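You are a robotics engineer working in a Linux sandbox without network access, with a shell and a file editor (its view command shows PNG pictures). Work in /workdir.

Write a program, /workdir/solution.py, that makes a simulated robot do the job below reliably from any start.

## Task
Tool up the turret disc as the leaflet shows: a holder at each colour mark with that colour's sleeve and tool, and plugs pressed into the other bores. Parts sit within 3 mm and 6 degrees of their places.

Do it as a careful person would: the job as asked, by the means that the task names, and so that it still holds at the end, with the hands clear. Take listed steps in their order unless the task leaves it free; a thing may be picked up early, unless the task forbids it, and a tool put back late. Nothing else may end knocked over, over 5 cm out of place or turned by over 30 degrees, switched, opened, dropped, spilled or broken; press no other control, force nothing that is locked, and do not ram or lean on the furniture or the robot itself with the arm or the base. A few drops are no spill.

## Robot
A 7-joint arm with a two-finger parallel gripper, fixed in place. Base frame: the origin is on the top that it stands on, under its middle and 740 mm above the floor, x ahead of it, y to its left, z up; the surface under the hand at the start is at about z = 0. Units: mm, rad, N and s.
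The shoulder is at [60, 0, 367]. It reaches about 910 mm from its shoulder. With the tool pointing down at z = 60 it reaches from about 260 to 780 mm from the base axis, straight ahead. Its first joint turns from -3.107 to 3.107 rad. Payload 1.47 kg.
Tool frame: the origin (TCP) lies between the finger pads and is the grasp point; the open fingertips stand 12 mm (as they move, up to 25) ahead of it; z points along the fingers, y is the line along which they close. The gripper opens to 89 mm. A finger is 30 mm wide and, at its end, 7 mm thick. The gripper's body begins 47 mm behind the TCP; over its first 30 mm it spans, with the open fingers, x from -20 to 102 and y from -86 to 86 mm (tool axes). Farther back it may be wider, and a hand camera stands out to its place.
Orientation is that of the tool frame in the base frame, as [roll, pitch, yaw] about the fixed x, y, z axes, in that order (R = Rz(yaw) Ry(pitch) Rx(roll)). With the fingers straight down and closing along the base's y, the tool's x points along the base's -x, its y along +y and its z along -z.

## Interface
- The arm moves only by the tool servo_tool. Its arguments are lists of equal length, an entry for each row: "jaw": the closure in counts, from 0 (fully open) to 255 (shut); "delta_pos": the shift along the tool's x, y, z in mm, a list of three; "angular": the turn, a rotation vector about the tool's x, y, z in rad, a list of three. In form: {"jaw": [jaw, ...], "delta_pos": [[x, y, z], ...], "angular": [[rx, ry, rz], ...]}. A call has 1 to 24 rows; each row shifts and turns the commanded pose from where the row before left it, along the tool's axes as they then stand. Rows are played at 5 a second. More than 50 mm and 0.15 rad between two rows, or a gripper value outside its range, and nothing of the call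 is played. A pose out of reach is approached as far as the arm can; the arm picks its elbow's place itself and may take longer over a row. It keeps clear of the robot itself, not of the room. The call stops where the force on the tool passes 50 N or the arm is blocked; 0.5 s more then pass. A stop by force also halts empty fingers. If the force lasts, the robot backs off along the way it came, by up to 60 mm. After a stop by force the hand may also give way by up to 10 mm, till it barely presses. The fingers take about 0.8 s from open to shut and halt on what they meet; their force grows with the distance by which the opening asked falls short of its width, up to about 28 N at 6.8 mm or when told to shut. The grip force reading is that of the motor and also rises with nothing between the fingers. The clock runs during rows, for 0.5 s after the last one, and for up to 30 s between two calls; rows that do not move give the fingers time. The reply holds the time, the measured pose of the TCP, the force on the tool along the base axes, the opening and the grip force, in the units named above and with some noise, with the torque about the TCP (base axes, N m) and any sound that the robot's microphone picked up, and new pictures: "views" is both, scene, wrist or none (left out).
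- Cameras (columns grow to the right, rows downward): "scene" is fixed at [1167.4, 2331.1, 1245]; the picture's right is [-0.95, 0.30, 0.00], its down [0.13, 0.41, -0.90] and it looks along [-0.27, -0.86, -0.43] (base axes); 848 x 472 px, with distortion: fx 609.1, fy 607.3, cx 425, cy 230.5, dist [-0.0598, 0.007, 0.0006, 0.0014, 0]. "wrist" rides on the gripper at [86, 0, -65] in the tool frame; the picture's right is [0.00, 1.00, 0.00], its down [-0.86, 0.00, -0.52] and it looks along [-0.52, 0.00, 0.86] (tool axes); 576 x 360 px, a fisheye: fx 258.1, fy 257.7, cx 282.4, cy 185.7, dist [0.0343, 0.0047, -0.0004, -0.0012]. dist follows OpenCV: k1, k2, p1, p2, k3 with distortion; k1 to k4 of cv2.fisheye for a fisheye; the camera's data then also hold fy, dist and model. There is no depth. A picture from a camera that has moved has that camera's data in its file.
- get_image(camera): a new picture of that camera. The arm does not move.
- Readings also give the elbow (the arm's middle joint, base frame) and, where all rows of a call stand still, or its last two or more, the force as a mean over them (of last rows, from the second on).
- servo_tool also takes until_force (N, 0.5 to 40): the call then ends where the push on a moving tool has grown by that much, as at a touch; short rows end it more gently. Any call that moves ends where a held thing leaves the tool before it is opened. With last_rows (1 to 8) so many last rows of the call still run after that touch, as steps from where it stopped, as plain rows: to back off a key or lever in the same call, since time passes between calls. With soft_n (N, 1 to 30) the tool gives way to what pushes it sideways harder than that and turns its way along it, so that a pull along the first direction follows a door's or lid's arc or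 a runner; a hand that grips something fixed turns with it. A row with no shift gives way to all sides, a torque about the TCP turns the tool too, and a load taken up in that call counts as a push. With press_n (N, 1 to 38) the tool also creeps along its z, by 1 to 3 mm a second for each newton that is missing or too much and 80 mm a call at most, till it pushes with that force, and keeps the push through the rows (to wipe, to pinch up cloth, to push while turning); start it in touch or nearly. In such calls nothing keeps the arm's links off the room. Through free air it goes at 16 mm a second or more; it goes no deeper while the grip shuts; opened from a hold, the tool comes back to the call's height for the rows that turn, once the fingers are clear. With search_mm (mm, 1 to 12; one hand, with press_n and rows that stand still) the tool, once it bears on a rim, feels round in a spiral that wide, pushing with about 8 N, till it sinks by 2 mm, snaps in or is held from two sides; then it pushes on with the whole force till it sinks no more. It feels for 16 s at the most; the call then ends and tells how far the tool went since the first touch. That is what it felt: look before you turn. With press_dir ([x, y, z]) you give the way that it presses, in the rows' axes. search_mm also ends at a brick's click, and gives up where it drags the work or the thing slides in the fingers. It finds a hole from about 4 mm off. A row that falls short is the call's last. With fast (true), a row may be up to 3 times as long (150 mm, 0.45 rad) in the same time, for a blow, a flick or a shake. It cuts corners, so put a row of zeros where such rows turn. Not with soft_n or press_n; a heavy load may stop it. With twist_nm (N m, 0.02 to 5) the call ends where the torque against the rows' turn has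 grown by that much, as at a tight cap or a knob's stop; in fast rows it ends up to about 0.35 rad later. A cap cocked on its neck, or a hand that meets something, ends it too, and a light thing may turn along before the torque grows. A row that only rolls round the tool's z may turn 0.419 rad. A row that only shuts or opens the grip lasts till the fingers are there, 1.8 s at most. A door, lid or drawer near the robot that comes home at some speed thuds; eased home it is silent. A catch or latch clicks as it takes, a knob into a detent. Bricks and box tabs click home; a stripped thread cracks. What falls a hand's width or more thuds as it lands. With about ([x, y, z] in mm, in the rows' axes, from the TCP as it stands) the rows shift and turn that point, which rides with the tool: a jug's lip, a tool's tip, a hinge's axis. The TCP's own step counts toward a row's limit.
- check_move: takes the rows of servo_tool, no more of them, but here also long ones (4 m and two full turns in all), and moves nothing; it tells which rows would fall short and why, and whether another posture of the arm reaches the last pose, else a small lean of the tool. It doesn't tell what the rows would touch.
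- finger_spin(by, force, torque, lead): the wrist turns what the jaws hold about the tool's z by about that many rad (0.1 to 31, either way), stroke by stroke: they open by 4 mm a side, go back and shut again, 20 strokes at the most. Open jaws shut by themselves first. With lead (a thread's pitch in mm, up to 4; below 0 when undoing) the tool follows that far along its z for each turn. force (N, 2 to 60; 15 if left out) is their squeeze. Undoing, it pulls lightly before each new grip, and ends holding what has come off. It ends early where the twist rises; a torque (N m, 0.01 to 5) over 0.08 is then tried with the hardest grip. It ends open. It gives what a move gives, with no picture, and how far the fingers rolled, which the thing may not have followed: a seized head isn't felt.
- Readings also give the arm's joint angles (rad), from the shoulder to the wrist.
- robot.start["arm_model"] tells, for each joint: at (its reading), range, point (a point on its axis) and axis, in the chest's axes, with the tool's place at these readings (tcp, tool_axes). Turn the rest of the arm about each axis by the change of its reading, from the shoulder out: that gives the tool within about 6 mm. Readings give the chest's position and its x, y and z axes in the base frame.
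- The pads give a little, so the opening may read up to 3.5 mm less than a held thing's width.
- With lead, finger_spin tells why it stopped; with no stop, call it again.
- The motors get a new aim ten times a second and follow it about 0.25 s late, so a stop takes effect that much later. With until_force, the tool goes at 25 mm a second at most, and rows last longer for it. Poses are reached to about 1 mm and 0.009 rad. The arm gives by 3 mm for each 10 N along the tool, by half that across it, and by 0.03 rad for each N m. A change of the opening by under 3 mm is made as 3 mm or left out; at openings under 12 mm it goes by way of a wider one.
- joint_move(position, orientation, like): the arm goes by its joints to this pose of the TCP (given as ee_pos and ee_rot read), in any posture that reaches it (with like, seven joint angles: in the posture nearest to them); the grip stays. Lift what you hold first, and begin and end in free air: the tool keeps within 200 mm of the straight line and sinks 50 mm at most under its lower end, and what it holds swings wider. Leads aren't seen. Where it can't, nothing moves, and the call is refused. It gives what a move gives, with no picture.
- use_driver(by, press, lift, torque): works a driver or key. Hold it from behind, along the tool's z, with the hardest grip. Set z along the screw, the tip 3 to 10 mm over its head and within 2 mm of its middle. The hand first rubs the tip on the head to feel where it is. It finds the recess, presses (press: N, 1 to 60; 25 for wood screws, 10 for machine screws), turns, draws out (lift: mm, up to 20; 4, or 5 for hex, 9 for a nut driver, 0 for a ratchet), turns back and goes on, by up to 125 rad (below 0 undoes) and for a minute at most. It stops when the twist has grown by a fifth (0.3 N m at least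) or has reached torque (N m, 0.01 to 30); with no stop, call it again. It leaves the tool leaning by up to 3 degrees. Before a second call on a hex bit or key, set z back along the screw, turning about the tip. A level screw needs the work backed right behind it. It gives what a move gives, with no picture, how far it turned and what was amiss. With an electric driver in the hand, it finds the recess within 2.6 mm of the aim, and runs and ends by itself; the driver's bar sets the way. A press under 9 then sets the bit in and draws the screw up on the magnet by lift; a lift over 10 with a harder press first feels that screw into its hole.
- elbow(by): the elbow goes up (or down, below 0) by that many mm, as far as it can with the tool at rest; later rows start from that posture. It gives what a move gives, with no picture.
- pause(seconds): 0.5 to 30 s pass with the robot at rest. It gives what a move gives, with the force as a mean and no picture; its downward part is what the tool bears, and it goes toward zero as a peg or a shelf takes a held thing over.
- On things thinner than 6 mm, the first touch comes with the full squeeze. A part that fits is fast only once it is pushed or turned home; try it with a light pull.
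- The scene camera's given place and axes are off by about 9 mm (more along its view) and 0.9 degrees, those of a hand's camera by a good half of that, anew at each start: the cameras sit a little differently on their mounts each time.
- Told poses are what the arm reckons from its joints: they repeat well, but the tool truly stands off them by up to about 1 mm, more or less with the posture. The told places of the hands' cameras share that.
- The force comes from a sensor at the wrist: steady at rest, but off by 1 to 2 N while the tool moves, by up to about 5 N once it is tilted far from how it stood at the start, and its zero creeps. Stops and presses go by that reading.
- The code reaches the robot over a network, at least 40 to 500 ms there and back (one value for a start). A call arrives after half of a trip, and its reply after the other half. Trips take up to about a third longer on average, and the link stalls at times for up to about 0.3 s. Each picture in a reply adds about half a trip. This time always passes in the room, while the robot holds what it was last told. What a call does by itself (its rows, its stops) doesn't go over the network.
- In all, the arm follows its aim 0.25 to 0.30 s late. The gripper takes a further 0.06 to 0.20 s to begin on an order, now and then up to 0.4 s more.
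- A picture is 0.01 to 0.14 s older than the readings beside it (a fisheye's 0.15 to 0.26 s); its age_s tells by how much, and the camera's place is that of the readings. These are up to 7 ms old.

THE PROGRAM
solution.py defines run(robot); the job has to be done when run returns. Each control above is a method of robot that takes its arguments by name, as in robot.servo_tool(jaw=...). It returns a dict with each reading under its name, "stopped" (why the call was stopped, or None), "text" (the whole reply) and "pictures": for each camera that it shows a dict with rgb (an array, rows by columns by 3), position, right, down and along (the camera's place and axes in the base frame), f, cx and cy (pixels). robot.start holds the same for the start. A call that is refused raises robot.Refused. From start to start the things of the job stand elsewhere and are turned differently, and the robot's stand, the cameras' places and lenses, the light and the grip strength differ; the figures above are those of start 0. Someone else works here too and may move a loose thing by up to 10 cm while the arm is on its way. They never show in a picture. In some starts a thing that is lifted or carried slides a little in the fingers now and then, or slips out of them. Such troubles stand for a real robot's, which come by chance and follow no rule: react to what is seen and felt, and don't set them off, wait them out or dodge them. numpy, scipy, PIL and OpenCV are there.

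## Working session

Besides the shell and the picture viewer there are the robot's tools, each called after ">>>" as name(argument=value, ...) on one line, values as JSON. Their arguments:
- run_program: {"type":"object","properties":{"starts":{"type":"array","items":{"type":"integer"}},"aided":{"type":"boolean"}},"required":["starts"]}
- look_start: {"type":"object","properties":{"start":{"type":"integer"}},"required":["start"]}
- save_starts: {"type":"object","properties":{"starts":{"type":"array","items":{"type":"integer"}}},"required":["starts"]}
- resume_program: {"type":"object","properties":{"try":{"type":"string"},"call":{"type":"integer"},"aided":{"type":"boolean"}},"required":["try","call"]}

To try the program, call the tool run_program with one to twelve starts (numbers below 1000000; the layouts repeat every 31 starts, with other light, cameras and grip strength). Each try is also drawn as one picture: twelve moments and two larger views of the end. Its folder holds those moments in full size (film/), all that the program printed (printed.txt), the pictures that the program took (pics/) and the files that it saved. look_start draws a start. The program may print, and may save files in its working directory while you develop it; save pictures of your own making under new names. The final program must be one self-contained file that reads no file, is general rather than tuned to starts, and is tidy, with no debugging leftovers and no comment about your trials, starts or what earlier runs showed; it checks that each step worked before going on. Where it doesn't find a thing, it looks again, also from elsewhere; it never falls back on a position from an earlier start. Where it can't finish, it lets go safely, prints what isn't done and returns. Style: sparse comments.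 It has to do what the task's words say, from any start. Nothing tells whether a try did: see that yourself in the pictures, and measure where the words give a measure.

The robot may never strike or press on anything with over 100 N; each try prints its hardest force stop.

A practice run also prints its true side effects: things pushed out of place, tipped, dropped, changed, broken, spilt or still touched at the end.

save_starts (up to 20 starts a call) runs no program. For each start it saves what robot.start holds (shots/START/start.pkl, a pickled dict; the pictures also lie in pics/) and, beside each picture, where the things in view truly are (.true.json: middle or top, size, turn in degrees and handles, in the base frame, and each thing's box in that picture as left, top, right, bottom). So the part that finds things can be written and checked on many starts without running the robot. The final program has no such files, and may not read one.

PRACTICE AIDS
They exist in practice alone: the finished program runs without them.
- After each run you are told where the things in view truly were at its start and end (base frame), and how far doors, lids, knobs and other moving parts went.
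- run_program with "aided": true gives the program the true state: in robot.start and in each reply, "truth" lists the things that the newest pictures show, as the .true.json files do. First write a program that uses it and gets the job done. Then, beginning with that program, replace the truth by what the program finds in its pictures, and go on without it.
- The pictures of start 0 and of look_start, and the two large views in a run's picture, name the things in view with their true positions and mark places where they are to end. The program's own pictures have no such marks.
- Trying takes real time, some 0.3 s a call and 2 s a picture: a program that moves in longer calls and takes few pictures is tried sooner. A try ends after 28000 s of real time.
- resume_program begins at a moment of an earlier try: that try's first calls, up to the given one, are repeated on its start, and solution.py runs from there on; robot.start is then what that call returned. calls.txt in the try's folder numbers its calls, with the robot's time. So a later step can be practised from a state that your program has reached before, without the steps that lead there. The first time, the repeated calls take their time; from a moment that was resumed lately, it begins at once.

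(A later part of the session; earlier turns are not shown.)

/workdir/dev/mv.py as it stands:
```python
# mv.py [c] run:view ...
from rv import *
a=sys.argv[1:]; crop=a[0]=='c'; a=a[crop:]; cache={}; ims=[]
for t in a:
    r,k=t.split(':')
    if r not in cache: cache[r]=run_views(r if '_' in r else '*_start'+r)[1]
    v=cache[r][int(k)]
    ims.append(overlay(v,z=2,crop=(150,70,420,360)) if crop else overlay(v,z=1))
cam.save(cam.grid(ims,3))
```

```bash
cd /workdir && sed -n '/STEP green sleeve/,/STEP red/p' runs/015_start83/log.txt | cut -c1-230 | head -30; echo; sed -n '/STEP red sleeve/,/STEP core/p' runs/015_start85/log.txt | grep -v "drill f\|reamer f" | cut -c1-230 | head -50; grep -h "swing off" runs/01[45]*/log.txt | cut -c1-150 | awk '{print}' | wc -l; cd dev; python3 mv.py c 015_start85:127 015_start85:128 015_start85:130 015_start85:131 015_start85:135 015_start85:136
```

```text
 284  519.8 == STEP green sleeve 2
 284  519.8 pick green sleeve f[242.5 -36.    6. ] a[0. 0. 1.] s0.88 
        held green sleeve f[-2.3  0.  54.3] a[ 0.07   0.    -0.998] s0.00 short 0.5 cost 3.7 
        pick yaw -95 tz [-0.  -0.1 -1. ] w 35 lift 26 c 2.5 q [ 0.1  0.3  0.   2.7  2.7 -0.1 -0.9] out [0. 0. 1.] away [0. 0. 1.] 
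        put  yaw 120 tz [-0.   0.1 -1. ] w 35 lift 35 c 0.8 q [ 0.7 -0.2 -0.   3.   0.2  0.4 -1.6] out [0. 0. 1.] away [0. 0. 1.]
 291  531.5   refit v65 green sleeve [-0.7  0.4  0. ] ang 0.0 0.90
 294  536.7   refit v66 green sleeve [ 0.2 -0.2  0. ] ang 0.0 0.81
 314  561.4     stop:  ['out of reach, approached as far as the arm can: row 1 (row 1: joint 6, 7 at its end (1 is at the shoulder); short by 13.0 mm and 0.087 rad)'] [285.6 192.8 227.1] F [ 1.3  0.7 -0.7] w 27.5
 314  561.4     miss [-17.7 -18.8 -10.8] q [ 2.6  -1.62 -1.18  2.55  1.8  -1.65 -3.06] time: 561.4 | ee_pos: [285.6, 192.8, 227.1] | ee_rot: [3.082, -0.179, 1.953] | contact_force: [1.3, 0.7, -0.7] | moment: [-0.11, 0.19, 0.05] | 
 314  561.4   !! expect_at the arm fell short
 314  561.4   !! swing the arm fell short
 314  561.4   !! fit the arm fell short
 314  561.4 set down green sleeve f[ 420.  -270.1    0. ] a[0. 0. 1.] s0.00
 320  571.2   held v67 dfoot [-0.9  0.4 -0.4] dhead [-0.7  0.3 -0.4] ang -0.3 0.78 w 27.5 0s
 322  576.6     stop: stopped in row 7: the force on the tool changed by as much as was asked; the commanded pose now lies on the ro [] [ 419.7 -269.7   54.7] F [0.8 0.8 0.1] w 27.5
 324  580.8 == STEP green sleeve 2
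 324  580.8 pick green sleeve f[ 420.  -270.1    0. ] a[0. 0. 1.] s0.00 
        held green sleeve f[ 0.   0.  54.4] a[ 0.  0. -1.] s0.00 short 0.0 cost 0.6 
        pick yaw -35 tz [ 0.  0. -1.] w 42 lift 6 c 0.1 q [-0.6  0.5  0.   2.3 -0.   0.3 -0. ] out [0. 0. 1.] away [0. 0. 1.] 
        put  yaw 40 tz [ 0.  0. -1.] w 35 lift 36 c 0.4 q [ 0.7 -0.2  0.   3.  -0.   0.4  0. ] out [0. 0. 1.] away [0. 0. 1.]
 327  584.2   refit v68 green sleeve [-0.5 -0.3  0. ] ang 0.0 0.96
 330  588.7   refit v69 green sleeve [0.  0.3 0. ] ang 0.0 0.78
 337  599.6   held v70 dfoot [-0.7 -0.3 -0.1] dhead [-0.5 -0.3 -0.1] ang -0.4 0.84 w 27.3 0s
 337  599.6   drift v70 [-0.1  0.4 -0.5]
 339  603.6   held v71 dfoot [ 0.3  0.  -0.2] dhead [ 0.1  0.  -0.2] ang 0.3 0.79 w 27.3 0s
 339  603.6   drift v71 [-0.1  0.4 -0.3]
 343  610.0     stop: stopped in row 14: the force on the tool changed by as much as was asked; the commanded pose now lies on the r [] [268.4 175.8 128.4] F [0.6 0.3 0.3] w 26.1
 343  610.0   inserted foot [0.8 0.6 0.2] F [0.6 0.3 0.3]
 346  615.4   drift v72 [-0.1  0.3 -0.1]
 346  615.4   seen proud -0.3 v72

 341  740.1 == STEP red sleeve 0
 341  740.1 pick red sleeve f[ -10.9 -294.4   10.6] a[ 0.772 -0.555  0.311] s0.83 
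        held red sleeve f[21.9  0.  29.9] a[-0.966  0.    -0.259] s0.00 short 21.1 cost 14.1 
        pick yaw 144 tz [ 0. -0. -1.] w 35 lift 10 c 4.8 q [-1.9  0.3  0.1  2.8  0.3  0.   1.7] out [-0.3  0.2  0.9] away [0.  0.8 0.5] 
        put  yaw -53 tz [ 0.2 -0.2 -1. ] w 42 lift 6 c 0.1 q [-0.9  0.5 -0.   2.5 -0.  -0.2  0. ] out [0. 0. 1.] away [0. 0. 1.]
 346  754.3   refit v87 red sleeve [1.1 0.5 0.1] ang 5.1 0.85
 349  759.6   refit v88 red sleeve [-0.2 -0.3  0.4] ang 0.8 0.71
 353  767.2 set down red sleeve f[ 341.6 -375.1   14. ] a[-0.6  0.8  0. ] s0.00
 359  776.8   held v89 dfoot [-4.4 -0.7  3.4] dhead [-4.1 -0.6  2.4] ang -1.7 0.91 w 26.0 0s
 361  779.8   held v90 dfoot [ 0.1 -0.1 -0.1] dhead [ 0.1 -0.1 -0. ] ang 0.0 0.93 w 26.0 0s
 365  790.1 SURVEY
 403  856.7 review 10
 403  856.7 loose 11s True 15 
        red sleeve f[ 341.8 -376.1    9.5] a[-0.584  0.805  0.104] s0.85
 403  856.7 fit done 169s
 403  856.7 == STEP red sleeve 0
 403  856.7 pick red sleeve f[ 341.8 -376.1    9.5] a[-0.584  0.805  0.104] s0.85 
        held red sleeve f[ 6.9  0.  51.7] a[-0.391  0.    -0.921] s0.00 short 7.4 cost 5.7 
        pick yaw -54 tz [ 0.5 -0.7 -0.5] w 42 lift 6 c 2.4 q [-2.   1.7  0.7  2.5 -0.3 -1.5 -1.3] out [0. 0. 1.] away [0. 0. 1.] 
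        put  yaw -90 tz [ 0.   0.4 -0.9] w 42 lift 29 c 0.3 q [-1.6  0.6  0.   1.8 -0.   1.2 -0. ] out [0. 0. 1.] away [0. 0. 1.]
 407  878.6     swing off [-2.   0.7  1.2  2.8 -0.1 -1.6 -0.9] [-2.1  1.   1.3  2.8 -0.1 -1.6 -1.2]
 411  884.9   refit v106 red sleeve [-0.6 -0.8  0. ] ang 1.0 0.95
 413  889.3     stop:  ["out of reach, approached as far as the arm can: row 9 (row 9: the arm would meet the robot's body; short by 5.0 mm and 0.0 rad)"] [ 311.6 -337.6   38.4] F [ 0.3 -0.3 -0.3] w 42.8
 413  889.3     miss [ 0.8 -0.1 -9.8] q [-2.29  1.92  0.82  2.59 -0.3  -1.39 -1.62] time: 889.3 | ee_pos: [311.6, -337.6, 38.4] | ee_rot: [-3.138, -1.063, -0.932] | contact_force: [0.3, -0.3, -0.3] | moment: [-0.01, -0.02, 0.0] | 
 413  889.3   !! expect_at the arm fell short
 415  893.8   !! pick the arm fell short
 415  893.8   !! fit the arm fell short
 415  893.8 == STEP red sleeve 0
 415  893.8 pick red sleeve f[ 341.6 -376.5    9.5] a[-0.598  0.795  0.104] s0.85 
        held red sleeve f[23.3  0.  44.7] a[-0.707  0.    -0.707] s0.00 short 9.1 cost 4.9 
        pick yaw -53 tz [ 0.4 -0.5 -0.8] w 35 lift 6 c 0.5 q [-0.9  0.8  0.   2.6 -0.  -1.  -0. ] out [0. 0. 1.] away [0. 0. 1.] 
        put  yaw -85 tz [-0.1  0.7 -0.7] w 35 lift 27 c 0.6 q [-1.6  0.9  0.   1.3 -0.1  1.7 -0.1] out [0. 0. 1.] away [0. 0. 1.]
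 427  915.4   refit v107 red sleeve [ 0.8  0.2 -0. ] ang 0.4 0.75
 430  920.8   refit v108 red sleeve [-0.4  0.6  0. ] ang 0.5 0.81
 440  938.1   held v109 dfoot [-0.3  0.2  3.8] dhead [-2.5  0.2  6.2] ang 5.6 0.85 w 26.0 0s
 442  941.6   held v110 dfoot [ 0.4  0.  -0.1] dhead [ 0.4  0.  -0. ] ang 0.0 0.93 w 26.0 0s
 442  941.6   drift v110 [-0.1  0.3  0.3]
 444  946.1   held v111 dfoot [-0.1  0.   0.1] dhead [-0.1  0.   0. ] ang -0.1 0.93 w 26.0 0s
 444  946.1   drift v111 [-0.2  0.3  0.2]
 446  949.1     stop: stopped in row 5: the force on the tool changed by as much as was asked; the commanded pose now lies on the ro [] [  45.1 -475.2  148.7] F [1.4 1.  0. ] w 26.0
 447  952.6     stop: stopped in row 3: it sank and bears again, or is held from two sides; the commanded pose is now the measured o [] [  44.7 -473.6  137.6] F [1.  3.3 5.1] w 26.0
 447  952.6     press (10, 3) {'search_mm': 4} [  44.7 -473.6  137.6] F [1.  3.3 5.1]
 448  954.0     stop: stopped in row 3: the force on the tool changed by as much as was asked; the commanded pose now lies on the ro [] [  44.7 -473.5  137.5] F [1.  1.4 1. ] w 26.0
 449  955.2   drift v112 [0.  0.3 0.2]
 449  955.2   seen proud 15.2 v112
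 449  955.2   inserted foot [-0.8  3.5 15.8] F [1.  1.3 0.7]
 452  961.4   drift v113 [-0.3  0.4  0.3]
 452  961.4   seen proud -0.5 v113
 452  961.4 fit done 91s
 452  961.4 == STEP core drill 6
17
```

View /workdir/dev/v.png

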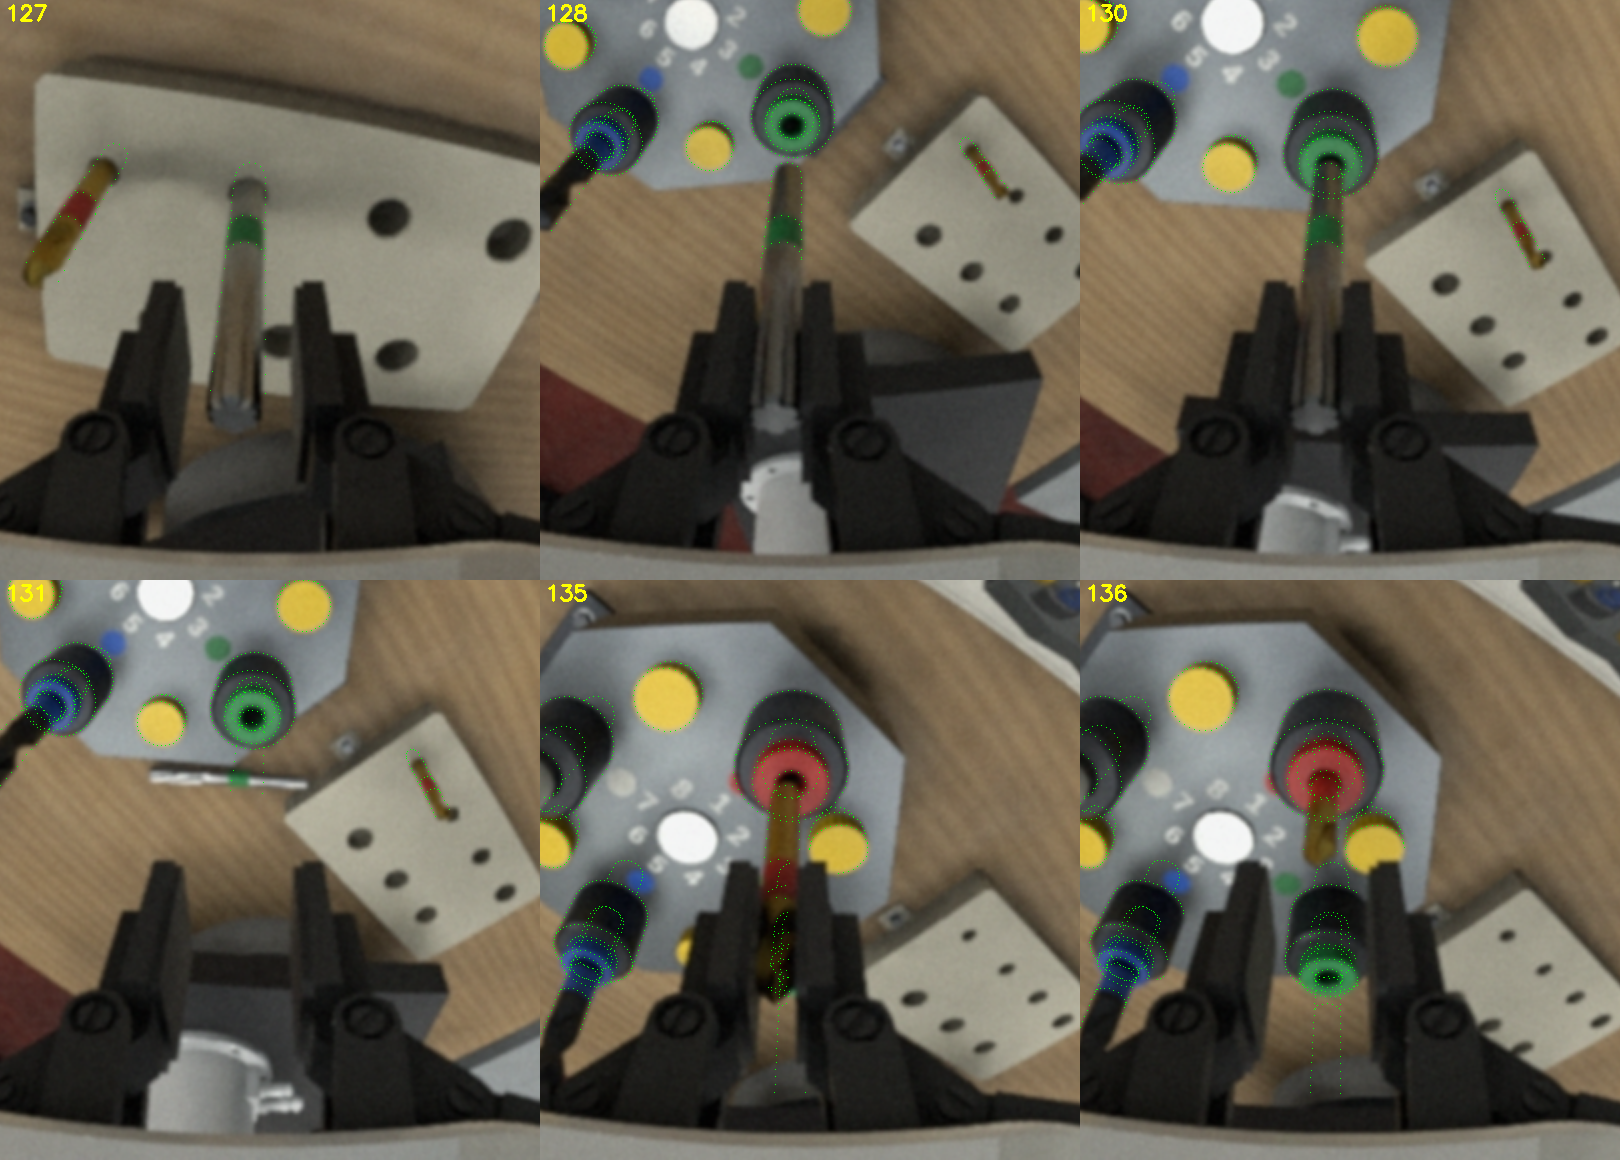

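```bash
cd /workdir; ls; ls src dev runs | head -100; wc -l src/*
```

```text
__pycache__
dev
pics
runs
shots
solution.py
src
start0
dev:
base.py
best.py
build.sh
cam.py
collect.py
cs.py
data.py
edit.py
f1.txt
f2.txt
feas.py
fit0.py
hook.py
layout.py
lie.py
m1.py
m2.py
m3.py
m4.py
m5.py
m6.py
mon.sh
mon.txt
mv.py
p25.pkl
pa.py
pb.py
plot.py
probe.py
rv.py
scene_close.png
t1.py
t2.py
t3.py
t4.py
t5.py
t6.py
t7.py
t8.py
t9.py
tight.py
v.png
w.png
wrist_all0.png
wrist_all1.png
wrist_all2.png

runs:
002_start1
004_start7
005_start11
006_start25
007_start11
008_start11
009_start24
010_start2
010_start23
010_start7
011_start13
011_start17
011_start21
011_start23
011_start31
011_start34
011_start36
011_start40
011_start47
011_start51
012_start11
013_start13
013_start18
013_start23
014_start15
014_start3
014_start33
014_start48
014_start5
014_start52
014_start54
014_start82
015_start113
015_start46
015_start56
015_start62
015_start64
015_start78
015_start79
015_start83
015_start85

src:
a_model.py
b_plan.py
c_arm.py
d_see.py
e_find.py
f_job.py
  362 src/a_model.py
  232 src/b_plan.py
   62 src/c_arm.py
  262 src/d_see.py
  332 src/e_find.py
  481 src/f_job.py
 1731 total
```

```bash
cd /workdir; cat src/a_model.py src/b_plan.py
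```

```text
"""Tools up the turret disc in the leaflet's order: plugs, holders, sleeves, tools."""
from dataclasses import dataclass, field
from functools import lru_cache

import cv2
import numpy as np
from scipy.ndimage import gaussian_filter1d
from scipy.optimize import least_squares
from scipy.sparse.csgraph import dijkstra
from scipy.spatial.transform import Rotation

UP = np.array([0.0, 0.0, 1.0])
BACK_OFF = 52.0


class Trouble(Exception):
    pass


class NoWay(Trouble):
    """The arm can't get somewhere, but nothing has been disturbed."""


# ---------------------------------------------------------------- geometry

def unit(v):
    v = np.asarray(v, float)
    return v / np.maximum(np.linalg.norm(v, axis=-1, keepdims=True), 1e-9)


def heading(angle):
    angle = np.asarray(angle, float)
    return np.stack([np.cos(angle), np.sin(angle), np.zeros_like(angle)], -1)


def wrap(angle):
    return (angle + np.pi) % (2 * np.pi) - np.pi


def turn(vector):
    return Rotation.from_rotvec(vector).as_matrix()


def turn_of(matrix):
    return Rotation.from_matrix(matrix).as_rotvec()


def angle_between(a, b):
    return np.arccos(np.clip(np.dot(a, b), -1, 1))


def frame_about(axis):
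    x = unit(np.cross(UP, axis)) if abs(axis[2]) < 0.9 else unit(np.cross([0, 1, 0], axis))
    return np.column_stack([x, np.cross(axis, x), axis])


def hand_down(yaw, lean=0.0):
    x = heading(yaw)
    return np.column_stack([x, np.cross(-UP, x), -UP]) @ turn([0, lean, 0])


class Solid:
    """A box, or a cylinder about its third axis."""

    def __init__(self, centre, axes, half, round_=False, margin=0.0):
        self.centre, self.axes = np.asarray(centre, float), np.asarray(axes, float)
        self.half, self.round, self.margin = np.asarray(half, float), round_, margin
        self.extent = np.abs(self.axes) @ self.half + margin

    def distance(self, points):
        q = (points - self.centre) @ self.axes
        if self.round:
            d = np.stack([np.hypot(q[..., 0], q[..., 1]) - self.half[0], np.abs(q[..., 2]) - self.half[2]])
        else:
            d = np.moveaxis(np.abs(q) - self.half, -1, 0)
        return np.sqrt((np.maximum(d, 0) ** 2).sum(0)) + np.minimum(d.max(0), 0) - self.margin

    def hides(self, points, eye, inset=1.5):
        o, half = (eye - self.centre) @ self.axes, self.half - inset
        d = (points - eye) @ self.axes + 1e-9
        t0, t1 = (-half - o) / d, (half - o) / d
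        near, far = np.minimum(t0, t1).max(-1), np.maximum(t0, t1).min(-1)
        if self.round:
            a, b = (d[..., :2] ** 2).sum(-1), d[..., :2] @ o[:2]
            root = np.sqrt(np.maximum(b * b - a * (o[:2] @ o[:2] - half[0] ** 2), 0))
            near, far = np.maximum(near, (-b - root) / a), np.minimum(far, (-b + root) / a)
        return np.maximum(near, 0) < np.minimum(far, 1)


def block(x, y, yaw, half_x, half_y, z0, z1, margin=0.0):
    return Solid([x, y, (z0 + z1) / 2], turn(yaw * UP), [half_x, half_y, (z1 - z0) / 2], margin=margin)


def rod(foot, axis, s0, s1, radius, margin=0.0):
    centre = np.asarray(foot, float) + axis * (s0 + s1) / 2
    return Solid(centre, frame_about(axis), [radius, radius, (s1 - s0) / 2], True, margin)


def clearance(points, solids, cap=30.0, radius=0.0):
    """Least distance, up to cap, from each set of points (n, m, 3) to the solids."""
    flat = points.reshape(-1, 3)
    columns = np.ascontiguousarray(flat.T)
    low, high = columns.min(1), columns.max(1)
    radius = np.broadcast_to(radius, points.shape[:2]).ravel()
    reach = cap + radius.max()
    best = np.full(len(flat), cap)
    for solid in solids:
        lo, hi = solid.centre - solid.extent - reach, solid.centre + solid.extent + reach
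        if (hi < low).any() or (lo > high).any():
            continue
        near = np.flatnonzero((columns[2] < hi[2]) & (columns[0] > lo[0]) & (columns[0] < hi[0])
                              & (columns[1] > lo[1]) & (columns[1] < hi[1]))
        best[near] = np.minimum(best[near], solid.distance(flat[near]) - radius[near])
    return best.reshape(points.shape[:2]).min(1)


# ---------------------------------------------------------------- parts and fixtures

@dataclass(frozen=True)
class Kind:
    name: str
    group: str
    colour: str
    sections: tuple     # (from, to, radius) along the axis, starting at the foot
    painted: tuple      # the stretch that bears the colour
    grip: tuple         # the stretch that the pads may hold
    bore: float
    mouth_z: float
    seat_z: float

    @property
    def length(self):
        return self.sections[-1][1]

    @property
    def radius(self):
        return self.sections[-1][2]

    @property
    def middle(self):
        return sum(self.painted) / 2


def sleeve_kind(colour, bore):
    return Kind(colour + ' sleeve', 'sleeve', colour, ((0, 28, 10), (28, 38, 14)), (28, 38), (28, 38), bore, 102, 74)


def tool_kind(name, colour, length, radius, mouth_z):
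    band = mouth_z - 68 + 2 * (colour == 'white')
    return Kind(name, 'tool', colour, ((0, length, radius),), (band, band + 16), (46, length - 5), 0, mouth_z, 72)


PLUG = Kind('blanking plug', 'plug', 'yellow', ((0, 12, 10), (12, 24, 14)), (0, 24), (12, 24), 0, 66, 54)
HOLDER = Kind('tool holder', 'holder', 'black', ((0, 36, 10), (36, 72, 22)), (36, 72), (38, 70), 11, 66, 30)
SLEEVES = (sleeve_kind('blue', 8.7), sleeve_kind('green', 6.7), sleeve_kind('red', 5.7))
TOOLS = (tool_kind('core drill', 'white', 110, 10, 102), tool_kind('twist drill', 'blue', 125, 8, 112),
         tool_kind('reamer', 'green', 120, 6, 112), tool_kind('spot drill', 'red', 89, 5, 112))

DISC_TOP, DISC_FLAT, BORE_CIRCLE, MARK_CIRCLE = 66.0, 103.5, 74.0, 42.7
RACK_TOP, RACK_FLOOR = 26.0, 6.0
HOLDER_RACK, TOOL_RACK = (80.0, 75.0), (110.0, 70.0)
TOOL_HOLES = {'core drill': (82.5, 35), 'twist drill': (27.5, 35), 'reamer': (-27.5, 35), 'spot drill': (-82.5, 35)}
LEAFLET_HALF, LEAFLET_HEIGHT, LEAFLET_SLOPE = 211.5, 305.0, np.radians(60.3)


@dataclass(eq=False)
class Part:
    kind: Kind
    foot: np.ndarray
    axis: np.ndarray = field(default_factory=UP.copy)
    score: float = 0.0

    def at(self, s):
        return self.foot + s * self.axis

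    @property
    def head(self):
        return self.at(self.kind.middle)

    @property
    def upright(self):
        return self.axis[2] > 0.96

    def moved(self, shift, rotation):
        return Part(self.kind, rotation @ self.foot + shift, rotation @ self.axis, self.score)

    def solids(self, margin=0.0):
        return [rod(self.foot, self.axis, *section, margin) for section in self.kind.sections]

    def points(self):
        ring = heading(np.arange(12) * np.pi / 6) @ frame_about(self.axis).T
        return np.concatenate([self.at(s) + r * ring for s0, s1, r in self.kind.sections
                               for s in np.linspace(s0, s1, int((s1 - s0) / 9) + 2)])


def solids_of(parts, *without):
    return [solid for part in parts if part not in without for solid in part.solids(0.5)]


def in_tool(part, position, rotation):
    return part.moved(-position @ rotation, rotation.T)


def disc_solids(x, y, yaw):
    side = DISC_FLAT * np.tan(np.pi / 8)
    body = [block(x, y, yaw + k * np.pi / 4, DISC_FLAT, side, 0, DISC_TOP) for k in range(4)]
    bolts = [rod([x, y, 0] + turn(yaw * UP) @ [a, b, 0], UP, 0, 13, 7) for a in (-27, 27) for b in (-123, 123)]
    return body + [block(x, y, yaw, 40, 139, 0, 8)] + bolts


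def rack_solids(x, y, yaw, half):
    tabs = block(x, y, yaw, half[0] + 20, 11, 0, 4)
    bolts = [rod([x, y, 0] + side * (half[0] + 10) * heading(yaw), UP, 0, 8, 5) for side in (-1, 1)]
    return [block(x, y, yaw, *half, 0, RACK_TOP), tabs] + bolts


def leaflet_axes(yaw):
    """Across the face, up its slope, and out of it; yaw points from the lower edge to the back."""
    slope = heading(yaw) * np.cos(LEAFLET_SLOPE) + UP * np.sin(LEAFLET_SLOPE)
    across = heading(yaw - np.pi / 2)
    return np.column_stack([across, slope, np.cross(across, slope)])


def leaflet_solids(x, y, yaw):
    axes, edge = leaflet_axes(yaw), np.array([x, y, 0])
    face = Solid(edge + axes @ [0, LEAFLET_HEIGHT / 2, -3], axes, [LEAFLET_HALF, LEAFLET_HEIGHT / 2, 3], margin=4)
    props = [block(*(edge + heading(yaw) * (front + 195) / 2)[:2], yaw, (195 - front) / 2, 160, 0, top, 4)
             for front, top in ((5, 3), (60, 100), (115, 195))]
    return [face] + props


BENCH = block(0, 0, 0, 3000, 3000, -100, 0)
STAND = [block(0, 43, 0, 135.5, 171, 75, 100, 3), rod([0, 0, 0], UP, 0, 80, 122), rod([-105, 165, 0], UP, 100, 900, 35)]
COLUMN = [rod([60, 0, 0], UP, 100, 420, 61, 3), block(0, 0, 0, 45, 25, 100, 150)]


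# ---------------------------------------------------------------- hand and arm

def tip_reach(width):
    return np.sqrt(55 ** 2 - (width / 2 - 9) ** 2) - 29.9


FINGER_PIECES = 12


def hand_pieces(width):
    """The hand as pieces of two four-cornered ends each, in the tool frame."""
    def slab(x0, x1, y0, y1, z):
        return [(x0, y0, z), (x1, y0, z), (x1, y1, z), (x0, y1, z)]

    def link(a, b, half_x, half):
        side = unit([a[1] - b[1], b[0] - a[0]]) * half
        return [[(x, *(np.array(end) + s * side)) for x, s in ((-half_x, -1), (half_x, -1), (half_x, 1), (-half_x, 1))]
                for end in (a, b)]

    d, t = width / 2, tip_reach(width)
    swing = 0.701 - np.arcsin((d - 9) / 55)
    elbow = (35 + 47 * np.cos(swing) - 18 * np.sin(swing), -91 + 47 * np.sin(swing) + 18 * np.cos(swing))
    finger = [[slab(-15, 15, d, d + 7, t), slab(-15, 15, d, d + 7, t - 42)],
              [slab(-11, 11, d + 7, d + 15, t - 10), slab(-11, 11, d + 7, d + 15, t - 42)],
              [slab(-14, 14, d + 4, d + 19, t - 41), slab(-14, 14, d + 4, d + 19, t - 54)],
              link((d + 11, t - 48), (20, -76), 14, 6), link((d + 13, t - 46), elbow, 6, 7), link(elbow, (35, -91), 6, 7)]
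    camera = ((91, -100), (109, -87.5), (96, -67), (77, -80))
    bracket = ((34, -129), (88, -96), (82, -86), (30, -119))
    body = [[slab(-24, 24, -40, 40, -47), slab(-37, 37, -25, 25, -148)],
            [slab(-20, 20, -54, 54, -47), slab(-27, 27, -49, 49, -148)],
            [slab(-57, -28, -16, 16, -84), slab(-57, -28, -16, 16, -122)],
            [[(x, y, z) for x, z in camera] for y in (-12.5, 12.5)],
            [[(x, y, z) for x, z in bracket] for y in (-5, 5)]]
    finger = np.array(finger, float)
    return np.concatenate([finger, finger * [1, -1, 1], np.array(body, float)])


def surface_points(piece, spacing):
    near, far = piece
    faces = [near, far] + [[near[k], near[k - 1], far[k - 1], far[k]] for k in range(4)]
    points = []
    for a, b, c, d in faces:
        u = np.linspace(0, 1, int(np.linalg.norm(b - a) / spacing) + 2)[:, None, None]
        v = np.linspace(0, 1, int(np.linalg.norm(d - a) / spacing) + 2)[None, :, None]
        points.append(((a * (1 - u) + b * u) * (1 - v) + (d * (1 - u) + c * u) * v).reshape(-1, 3))
    return np.unique(np.concatenate(points).round(2), axis=0)


@lru_cache(None)
def hand_points(width, spacing):
    return np.concatenate([surface_points(piece, spacing) for piece in hand_pieces(width)])


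def placed(points, positions, rotations):
    return points @ np.swapaxes(rotations, -1, -2) + positions[..., None, :]


class Kinematics:
    def __init__(self, start):
        model, chest = start['arm_model'], np.array(start['chest position'])
        self.zero = np.array(model['at'])
        self.low, self.high = np.array(model['range']).T
        self.points, self.axes = np.array(model['point']) + chest, unit(model['axis'])
        self.tcp = np.array(model['tcp']) + chest
        self.tool = Rotation.from_matrix(np.array(model['tool_axes']).T).as_matrix()
        self.cross = np.cross(np.eye(3), self.axes[:, None])
        self.slack = np.array([0.3, 0.3, 0.4, 0.2, 0.4, 0.4, 0.6])

    def forward(self, q):
        R, shift, points, axes = np.tile(np.eye(3), (len(q), 1, 1)), 0.0, [], []
        for k, K in enumerate(self.cross):
            points.append(R @ self.points[k] + shift)
            axes.append(R @ self.axes[k])
            a = (q[:, k] - self.zero[k])[:, None, None]
            R = R @ (np.eye(3) + np.sin(a) * K + (1 - np.cos(a)) * (K @ K))
            shift = points[-1] - R @ self.points[k]
        return R @ self.tcp + shift, R @ self.tool, np.stack(points, 1), np.stack(axes, 1)

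    def inverse(self, position, rotation, q, steps=40, relax=0.1):
        """Joint angles near q for the poses; relax draws them off the limits and the elbow upward."""
        q = np.array(q, float)
        for step in range(steps):
            tcp, R, points, axes = self.forward(q)
            error = np.hstack([(position - tcp) / 300, turn_of(rotation @ np.swapaxes(R, 1, 2))])
            Jt = np.concatenate([np.cross(axes, tcp[:, None] - points) / 300, axes], 2)
            J = np.swapaxes(Jt, 1, 2)
            Jt = Jt * np.clip(np.minimum(q - self.low, self.high - q) / 0.3 - 0.13, 0.003, 1)[..., None]
            drift = np.maximum(self.low + self.slack - q, 0) - np.maximum(q - self.high + self.slack, 0)
            drift = (3 * drift - q * [0, 0, 1, 0, 0, 0, 0]) * (relax if step < steps - 8 else 0)
            rest = error[..., None] - J @ drift[..., None]
            move = (Jt @ np.linalg.solve(J @ Jt + 2e-5 * np.eye(6), rest))[..., 0] + drift
            move *= np.minimum(1, 0.4 / (np.abs(move).max(1, keepdims=True) + 1e-9))
            q = np.clip(q + move, self.low + 0.04, self.high - 0.04)
        return q, np.linalg.norm(error, axis=1) < 0.002

    def seeds(self, position, rotation):
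        """First guesses, (n, k, 7): the plain posture, elbow to either side, wrist turned over."""
        bearing = np.arctan2(position[:, 1], position[:, 0] - self.points[0, 0])
        shapes = np.array([[0, 0, 0, 2.2, 0, 1.0, 0], [0.9, -0.6, -0.9, 2.5, -0.6, 1.0, 0], [-0.9, -0.6, 0.9, 2.5, 0.6, 1.0, 0],
                           [0.3, -0.3, -0.3, 2.7, 2.6, -0.5, 0], [-0.3, -0.3, 0.3, 2.7, -2.6, -0.5, 0]])
        q = np.tile(shapes, (len(position), 1, 1))
        q[..., 0] = np.clip(q[..., 0] + bearing[:, None], self.low[0], self.high[0])
        R = self.forward(q.reshape(-1, 7))[1].reshape(len(q), -1, 3, 3)
        relative = np.swapaxes(R, 2, 3) @ rotation[:, None]
        q[..., 6] = np.arctan2(relative[..., 1, 0] - relative[..., 0, 1], relative[..., 0, 0] + relative[..., 1, 1])
        return q

    def strain(self, q):
        near_limit = np.maximum(1 - np.minimum(q - self.low, self.high - q) / self.slack, 0)
        return 0.6 * np.abs(q[:, 2]) + 0.7 * np.abs(q[:, 4]) + 0.1 * q[:, 6] ** 2 + 2 * near_limit.sum(1)

    def balls(self, q):
        """Balls that cover the arm from the elbow to the hand, and their radii."""
        tcp, R, points, axes = self.forward(q)
        elbow, wrist, side = points[:, 3], points[:, 5], axes[:, 5]
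        bend = wrist - 250 * axes[:, 4]
        centres = [elbow + 45 * axes[:, 3], elbow - 45 * axes[:, 3], bend, (2 * bend + wrist) / 3, (bend + 2 * wrist) / 3,
                   wrist, wrist + 20 * side, wrist - 50 * side, points[:, 6], tcp - 215 * R[..., 2], tcp - 175 * R[..., 2]]
        return np.stack(centres, 1), np.array([68, 68, 60, 55, 55, 50, 48, 48, 48, 45, 48.0])

    def own_room(self, q):
        """The gap between the wrist and the arm's own shoulder and column."""
        points, axes = self.forward(q)[2:]
        wrist = [points[:, 5] + s * axes[:, 5] - t * axes[:, 4] for s, t in ((-52, 0), (-23, 0), (6, 0), (-14, 40))]
        trunk = [points[:, 1] + s * axes[:, 1] - t * UP for s, t in ((0, 0), (35, 0), (70, 0), (100, 0), (0, 110), (0, 150))]
        return np.linalg.norm(np.array(wrist)[:, None] - np.array(trunk), axis=3).min((0, 1)) - 126


# ---------------------------------------------------------------- planning

@dataclass
class Grasp:
    held: Part          # in the tool frame
    cost: float


@dataclass
class Reach:
    """A pose of the hand at a part, with its posture, its opening and its straight ways out."""
    position: np.ndarray
    rotation: np.ndarray
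    joints: np.ndarray
    width: float
    lift: float
    out: np.ndarray
    away: np.ndarray
    cost: float


def pad_overlap(held):
    kind = held.kind
    s = np.arange(kind.grip[0] + 0.25, kind.grip[1], 0.5)
    x, _, z = held.at(s[:, None]).T
    tip = tip_reach(2 * kind.radius)
    return 0.5 * np.count_nonzero((np.abs(x) < 14) & (z < tip - 1) & (z > tip - 38))


def shortfall(held):
    """How far short of its seat a held part is when the fingers come down on the mouth."""
    kind = held.kind
    corners = np.array([[x, 0, tip_reach(2 * kind.radius)] for x in (-15, 15)])
    return max(0.0, kind.mouth_z - kind.seat_z + 1.0 - ((corners - held.foot) @ held.axis).min())


@lru_cache(None)
def grasps_for(kind):
    tip, (g0, g1) = tip_reach(2 * kind.radius), kind.grip
    wanted = min(g1 - g0 - 3, 22)
    if kind.group == 'tool':
        spots = [(s, depth) for s in (g1 - 14, max(g0 + 12, 0.55 * kind.length)) for depth in (3.5, 12)]
    else:
        spots = [((g0 + g1) / 2, depth) for depth in ((7, 14) if kind.group == 'holder' else (3.5, 7))]
    leans = np.radians([0, 4, 8, 12, 17, 23, 30, 37, 45, 53, 62, 75, 90, 110, 135])
    grasps = []
    for lean in np.concatenate([leans, -leans[1:]]):
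        axis = np.array([np.sin(lean), 0, -np.cos(lean)])
        for s, depth in spots:
            for x in (0, 6, -6, 10, -10):
                held = Part(kind, np.array([x, 0, tip - depth]) - s * axis, axis)
                overlap, points = pad_overlap(held), held.points()
                if overlap >= 0.55 * wanted and points[np.abs(points[:, 0]) < 32, 2].min(initial=0) > -42:
                    cost = 3.5 * abs(lean) + (x / 7) ** 2 + 4 * max(0, 1 - overlap / wanted) + 0.12 * shortfall(held)
                    seen_end_on = 0.45 < lean < 1.2
                    grasps.append(Grasp(held, cost + seen_end_on))
    return sorted(grasps, key=lambda g: g.cost)


def hand_poses(held, part, rolls):
    """The poses of the hand that put a held part where part is, rolled about its axis."""
    x = unit(np.cross([0, 1, 0], held.axis))
    inner = np.column_stack([x, np.cross(held.axis, x), held.axis])
    R = frame_about(part.axis) @ turn(np.outer(rolls, UP)) @ inner.T
    return part.foot - R @ held.foot, R


def nearest_pose(held, part, rotation):
    """The pose of the hand, turned least from rotation, that puts a held part where part is."""
    axis = rotation @ held.axis
    R = turn(unit(np.cross(axis, part.axis)) * angle_between(axis, part.axis)) @ rotation
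    return part.head - R @ held.head, R


def crowding(room):
    return 12 * np.maximum(0, 1 - room / 9) ** 2 + 0.03 * np.maximum(0, 25 - room)


class Planner:
    def __init__(self, kinematics):
        self.kin, self.shunned = kinematics, np.zeros((0, 7))

    def shun(self, *postures):
        self.shunned = np.vstack([self.shunned, *postures])

    def arm_room(self, q, solids):
        centres, radii = self.kin.balls(q)
        own = np.minimum(clearance(centres[:, 8:], COLUMN, radius=radii[8:] - 10), self.kin.own_room(q))
        return np.minimum(clearance(centres, solids + STAND + [BENCH], radius=radii), own)

    def hand_room(self, positions, rotations, width, solids, held=None, spacing=6):
        points = hand_points(int(round(width)), spacing)
        if held is not None:
            points = np.concatenate([points, held.points()])
        return clearance(placed(points, positions, rotations), solids + STAND + COLUMN)

    def postures(self, positions, rotations, solids):
        """The easiest clear posture for each pose and its cost, which is infinite where there is none."""
        seeds = self.kin.seeds(positions, rotations)
        n, k = seeds.shape[:2]
        q, ok = self.kin.inverse(positions.repeat(k, 0), rotations.repeat(k, 0), seeds.reshape(-1, 7))
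        room = self.arm_room(q, solids)
        failures = (np.abs(q[:, None] - self.shunned).max(2) < 0.4).sum(1)
        cost = np.where(ok & (room > 3), self.kin.strain(q) + 0.5 * crowding(room) + 3 * failures, np.inf).reshape(n, k)
        return q.reshape(n, k, 7)[np.arange(n), cost.argmin(1)], cost.min(1)

    def clearest(self, position, rotation, ways, width, solids, held=None, left=None):
        """The clearest of some straight ways, which are in order of preference, and the room along it."""
        steps = np.array([5, 11, 20, 30, 41, BACK_OFF])[:, None]
        R = np.tile(rotation, (len(steps), 1, 1))
        best = (-np.inf, UP, 0)
        for way in ways:
            room = self.hand_room(position + steps * way, R, width, solids, held).min()
            if left is not None:
                gaps = self.hand_room(position + steps * way, R, width, left.solids())
                room = min(room, 3 * gaps.min(), gaps[-1])
            if room - 2 * (1 - way[2]) > best[0]:
                best = (room - 2 * (1 - way[2]), way, room)
            if room > 9:
                break
        return best[1:]

    def ways_out(self, position, rotation, width, solids, held, lift):
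        """The way of the empty hand, the way on with the lifted part, and the least room."""
        side, shut = unit(np.cross(rotation[:, 1], UP)), 2 * held.kind.radius
        back = np.arctan2(-rotation[:, 2] @ side, -rotation[2, 2])
        slants = dict.fromkeys(np.round([0, 0.5 * back, back, 1.6 * back, 0.2, -0.2, 0.45, -0.45], 1))
        ways = [np.cos(a) * UP + np.sin(a) * side for a in slants]
        out, empty = self.clearest(position, rotation, ways, width, solids, left=held.moved(position, rotation))
        rise = np.linspace(0, lift, 5)[:, None] * UP
        rising = self.hand_room(position + rise, np.tile(rotation, (5, 1, 1)), shut, solids).min()
        if min(empty, rising) <= 1:
            return out, UP, 0
        ways = [UP] + [np.cos(a) * UP + np.sin(a) * heading(k * np.pi / 6) for a in (0.4, 1.0) for k in range(12)]
        away, loaded = self.clearest(position + lift * UP, rotation, ways, shut, solids, held)
        return out, away, min(empty, rising, loaded + 2)

    def reach(self, held, part, solids, lift, budget=np.inf, support=()):
        """The best way to have the hand at a part, or None. It may come very near the supporting solids."""
        rolls = np.radians(np.arange(0, 360, 5)) if abs(part.axis[2]) > 0.96 else np.radians([-90, 90])
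        positions, R = hand_poses(held, part, rolls)
        keep = R[:, 2, 2] < 0.15
        widths = 2 * part.kind.radius + np.array([7, 14])
        for spacing in (16, 5):
            positions, R = positions[keep], R[keep]
            if not len(R):
                return None
            low = clearance(placed(hand_points(int(widths[0]), 16), positions, R), [BENCH, *support])
            room = self.hand_room(positions, R, widths[0], solids, spacing=spacing)
            room = np.minimum(room, np.where(low > 0.7, 3 * low + 6, 0))
            keep = (room > 1) & (crowding(room) < budget)
        positions, R, room = positions[keep], R[keep], room[keep]
        if not len(R):
            return None
        joints, strain = self.postures(positions, R, solids)
        best = None
        for k in np.argsort(strain + crowding(room))[:8]:
            if strain[k] + crowding(room[k]) >= budget:
                break
            width = widths[int(room[k] > 11)]
            out, away, free = self.ways_out(positions[k], R[k], width, solids, held, lift)
            cost = strain[k] + crowding(min(free, room[k]))
            if free > 1 and cost < budget:
                ends = positions[k] + [lift * UP, lift * UP + BACK_OFF * away, BACK_OFF * out]
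                q, ok = self.kin.inverse(ends, R[k], np.tile(joints[k], (3, 1)), 20, 0)
                cost += 0.5 * crowding(self.arm_room(q, solids).min())
                if ok.all() and cost < budget:
                    best, budget = Reach(positions[k], R[k], joints[k], width, lift, out, away, cost), cost
        return best

    def room_at(self, q, width, held, solids):
        positions, R = self.kin.forward(q)[:2]
        return np.minimum(self.hand_room(positions, R, width, solids + [BENCH], held, 16), self.arm_room(q, solids) + 12)

    def stopovers(self, q):
        position, R = (a[0] for a in self.kin.forward(q[None])[:2])
        base = self.kin.points[0] * [1, 1, 0]
        outward, radius = unit((position - base) * [1, 1, 0]), np.hypot(*(position - base)[:2])
        inward = np.clip(radius, 330, 520) - radius
        spots = np.array([position + rise * UP + share * inward * outward
                          for rise in (45, 110, 200, 300) for share in (0, 0.4, 1)])
        lifted, ok = self.kin.inverse(spots, R, np.tile(q, (len(spots), 1)), 25, 0)
        plain = [[np.arctan2(outward[1], outward[0]), shoulder, 0, 2.0, 0, 1.14 - shoulder, roll]
                 for shoulder in (-0.15, -0.5) for roll in (0, q[6])]
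        return [*lifted[ok], *np.clip(plain, self.kin.low + 0.05, self.kin.high - 0.05)]

    def route(self, start, goal, width, held, solids):
        """Postures that lead from start to goal on straight joint paths. Near its ends a route may have less room."""
        def is_clear(a, b):
            q = np.linspace(a, b, int(np.abs(b - a).max() / 0.025) + 2)
            places = self.kin.forward(q)[0]
            gaps = places[:, None] - end_places
            needed = np.minimum((end_room - 1.5 + 0.08 * np.linalg.norm(gaps, axis=2)).min(1), margin)
            floor = np.minimum((end_places[:, 2] - 15 + np.hypot(gaps[..., 0], gaps[..., 1])).min(1), cruise)
            return (margin < 20 or (places[:, 2] > floor).all()) and (self.room_at(q, width, held, solids) >= needed).all()

        nodes, cruise = np.array([start, goal]), 125 + (0 if held is None else max(held.foot[2], 0))
        end_places, end_room = self.kin.forward(nodes)[0], self.room_at(nodes, width, held, solids)
        scatter = np.random.default_rng(0).normal(0, 0.3, (3, 60, 7))
        for attempt, margin in enumerate((20, 20, 12, 8, 5)):
            if attempt == 1:
                nodes = np.array([start, goal] + self.stopovers(start) + self.stopovers(goal))
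            elif attempt:
                more = np.clip(np.resize(nodes, (60, 7)) + scatter[attempt - 2], self.kin.low + 0.05, self.kin.high - 0.05)
                nodes = np.concatenate([nodes, more[self.room_at(more, width, held, solids) > margin]])
            path = shortest_path(nodes, is_clear)
            if path:
                return nodes[path[1:]]
        raise NoWay('there is no clear way for the arm')


def shortest_path(nodes, is_clear):
    """From the first posture to the second, testing only the links that would be used."""
    cost = np.abs((nodes[:, None] - nodes) * [1.5, 2, 1, 1.5, 0.7, 0.7, 0.4]).sum(2) + 0.3
    passed = set()
    for _ in range(600):
        before = dijkstra(cost, indices=0, return_predecessors=True)[1]
        if before[1] < 0:
            break
        path = [1]
        while path[0]:
            path.insert(0, before[path[0]])
        for i, j in zip(path, path[1:]):
            if (i, j) not in passed and not is_clear(nodes[i], nodes[j]):
                cost[i, j] = cost[j, i] = np.inf
                break
            passed.add((i, j))
        else:
            return path
    return None
```

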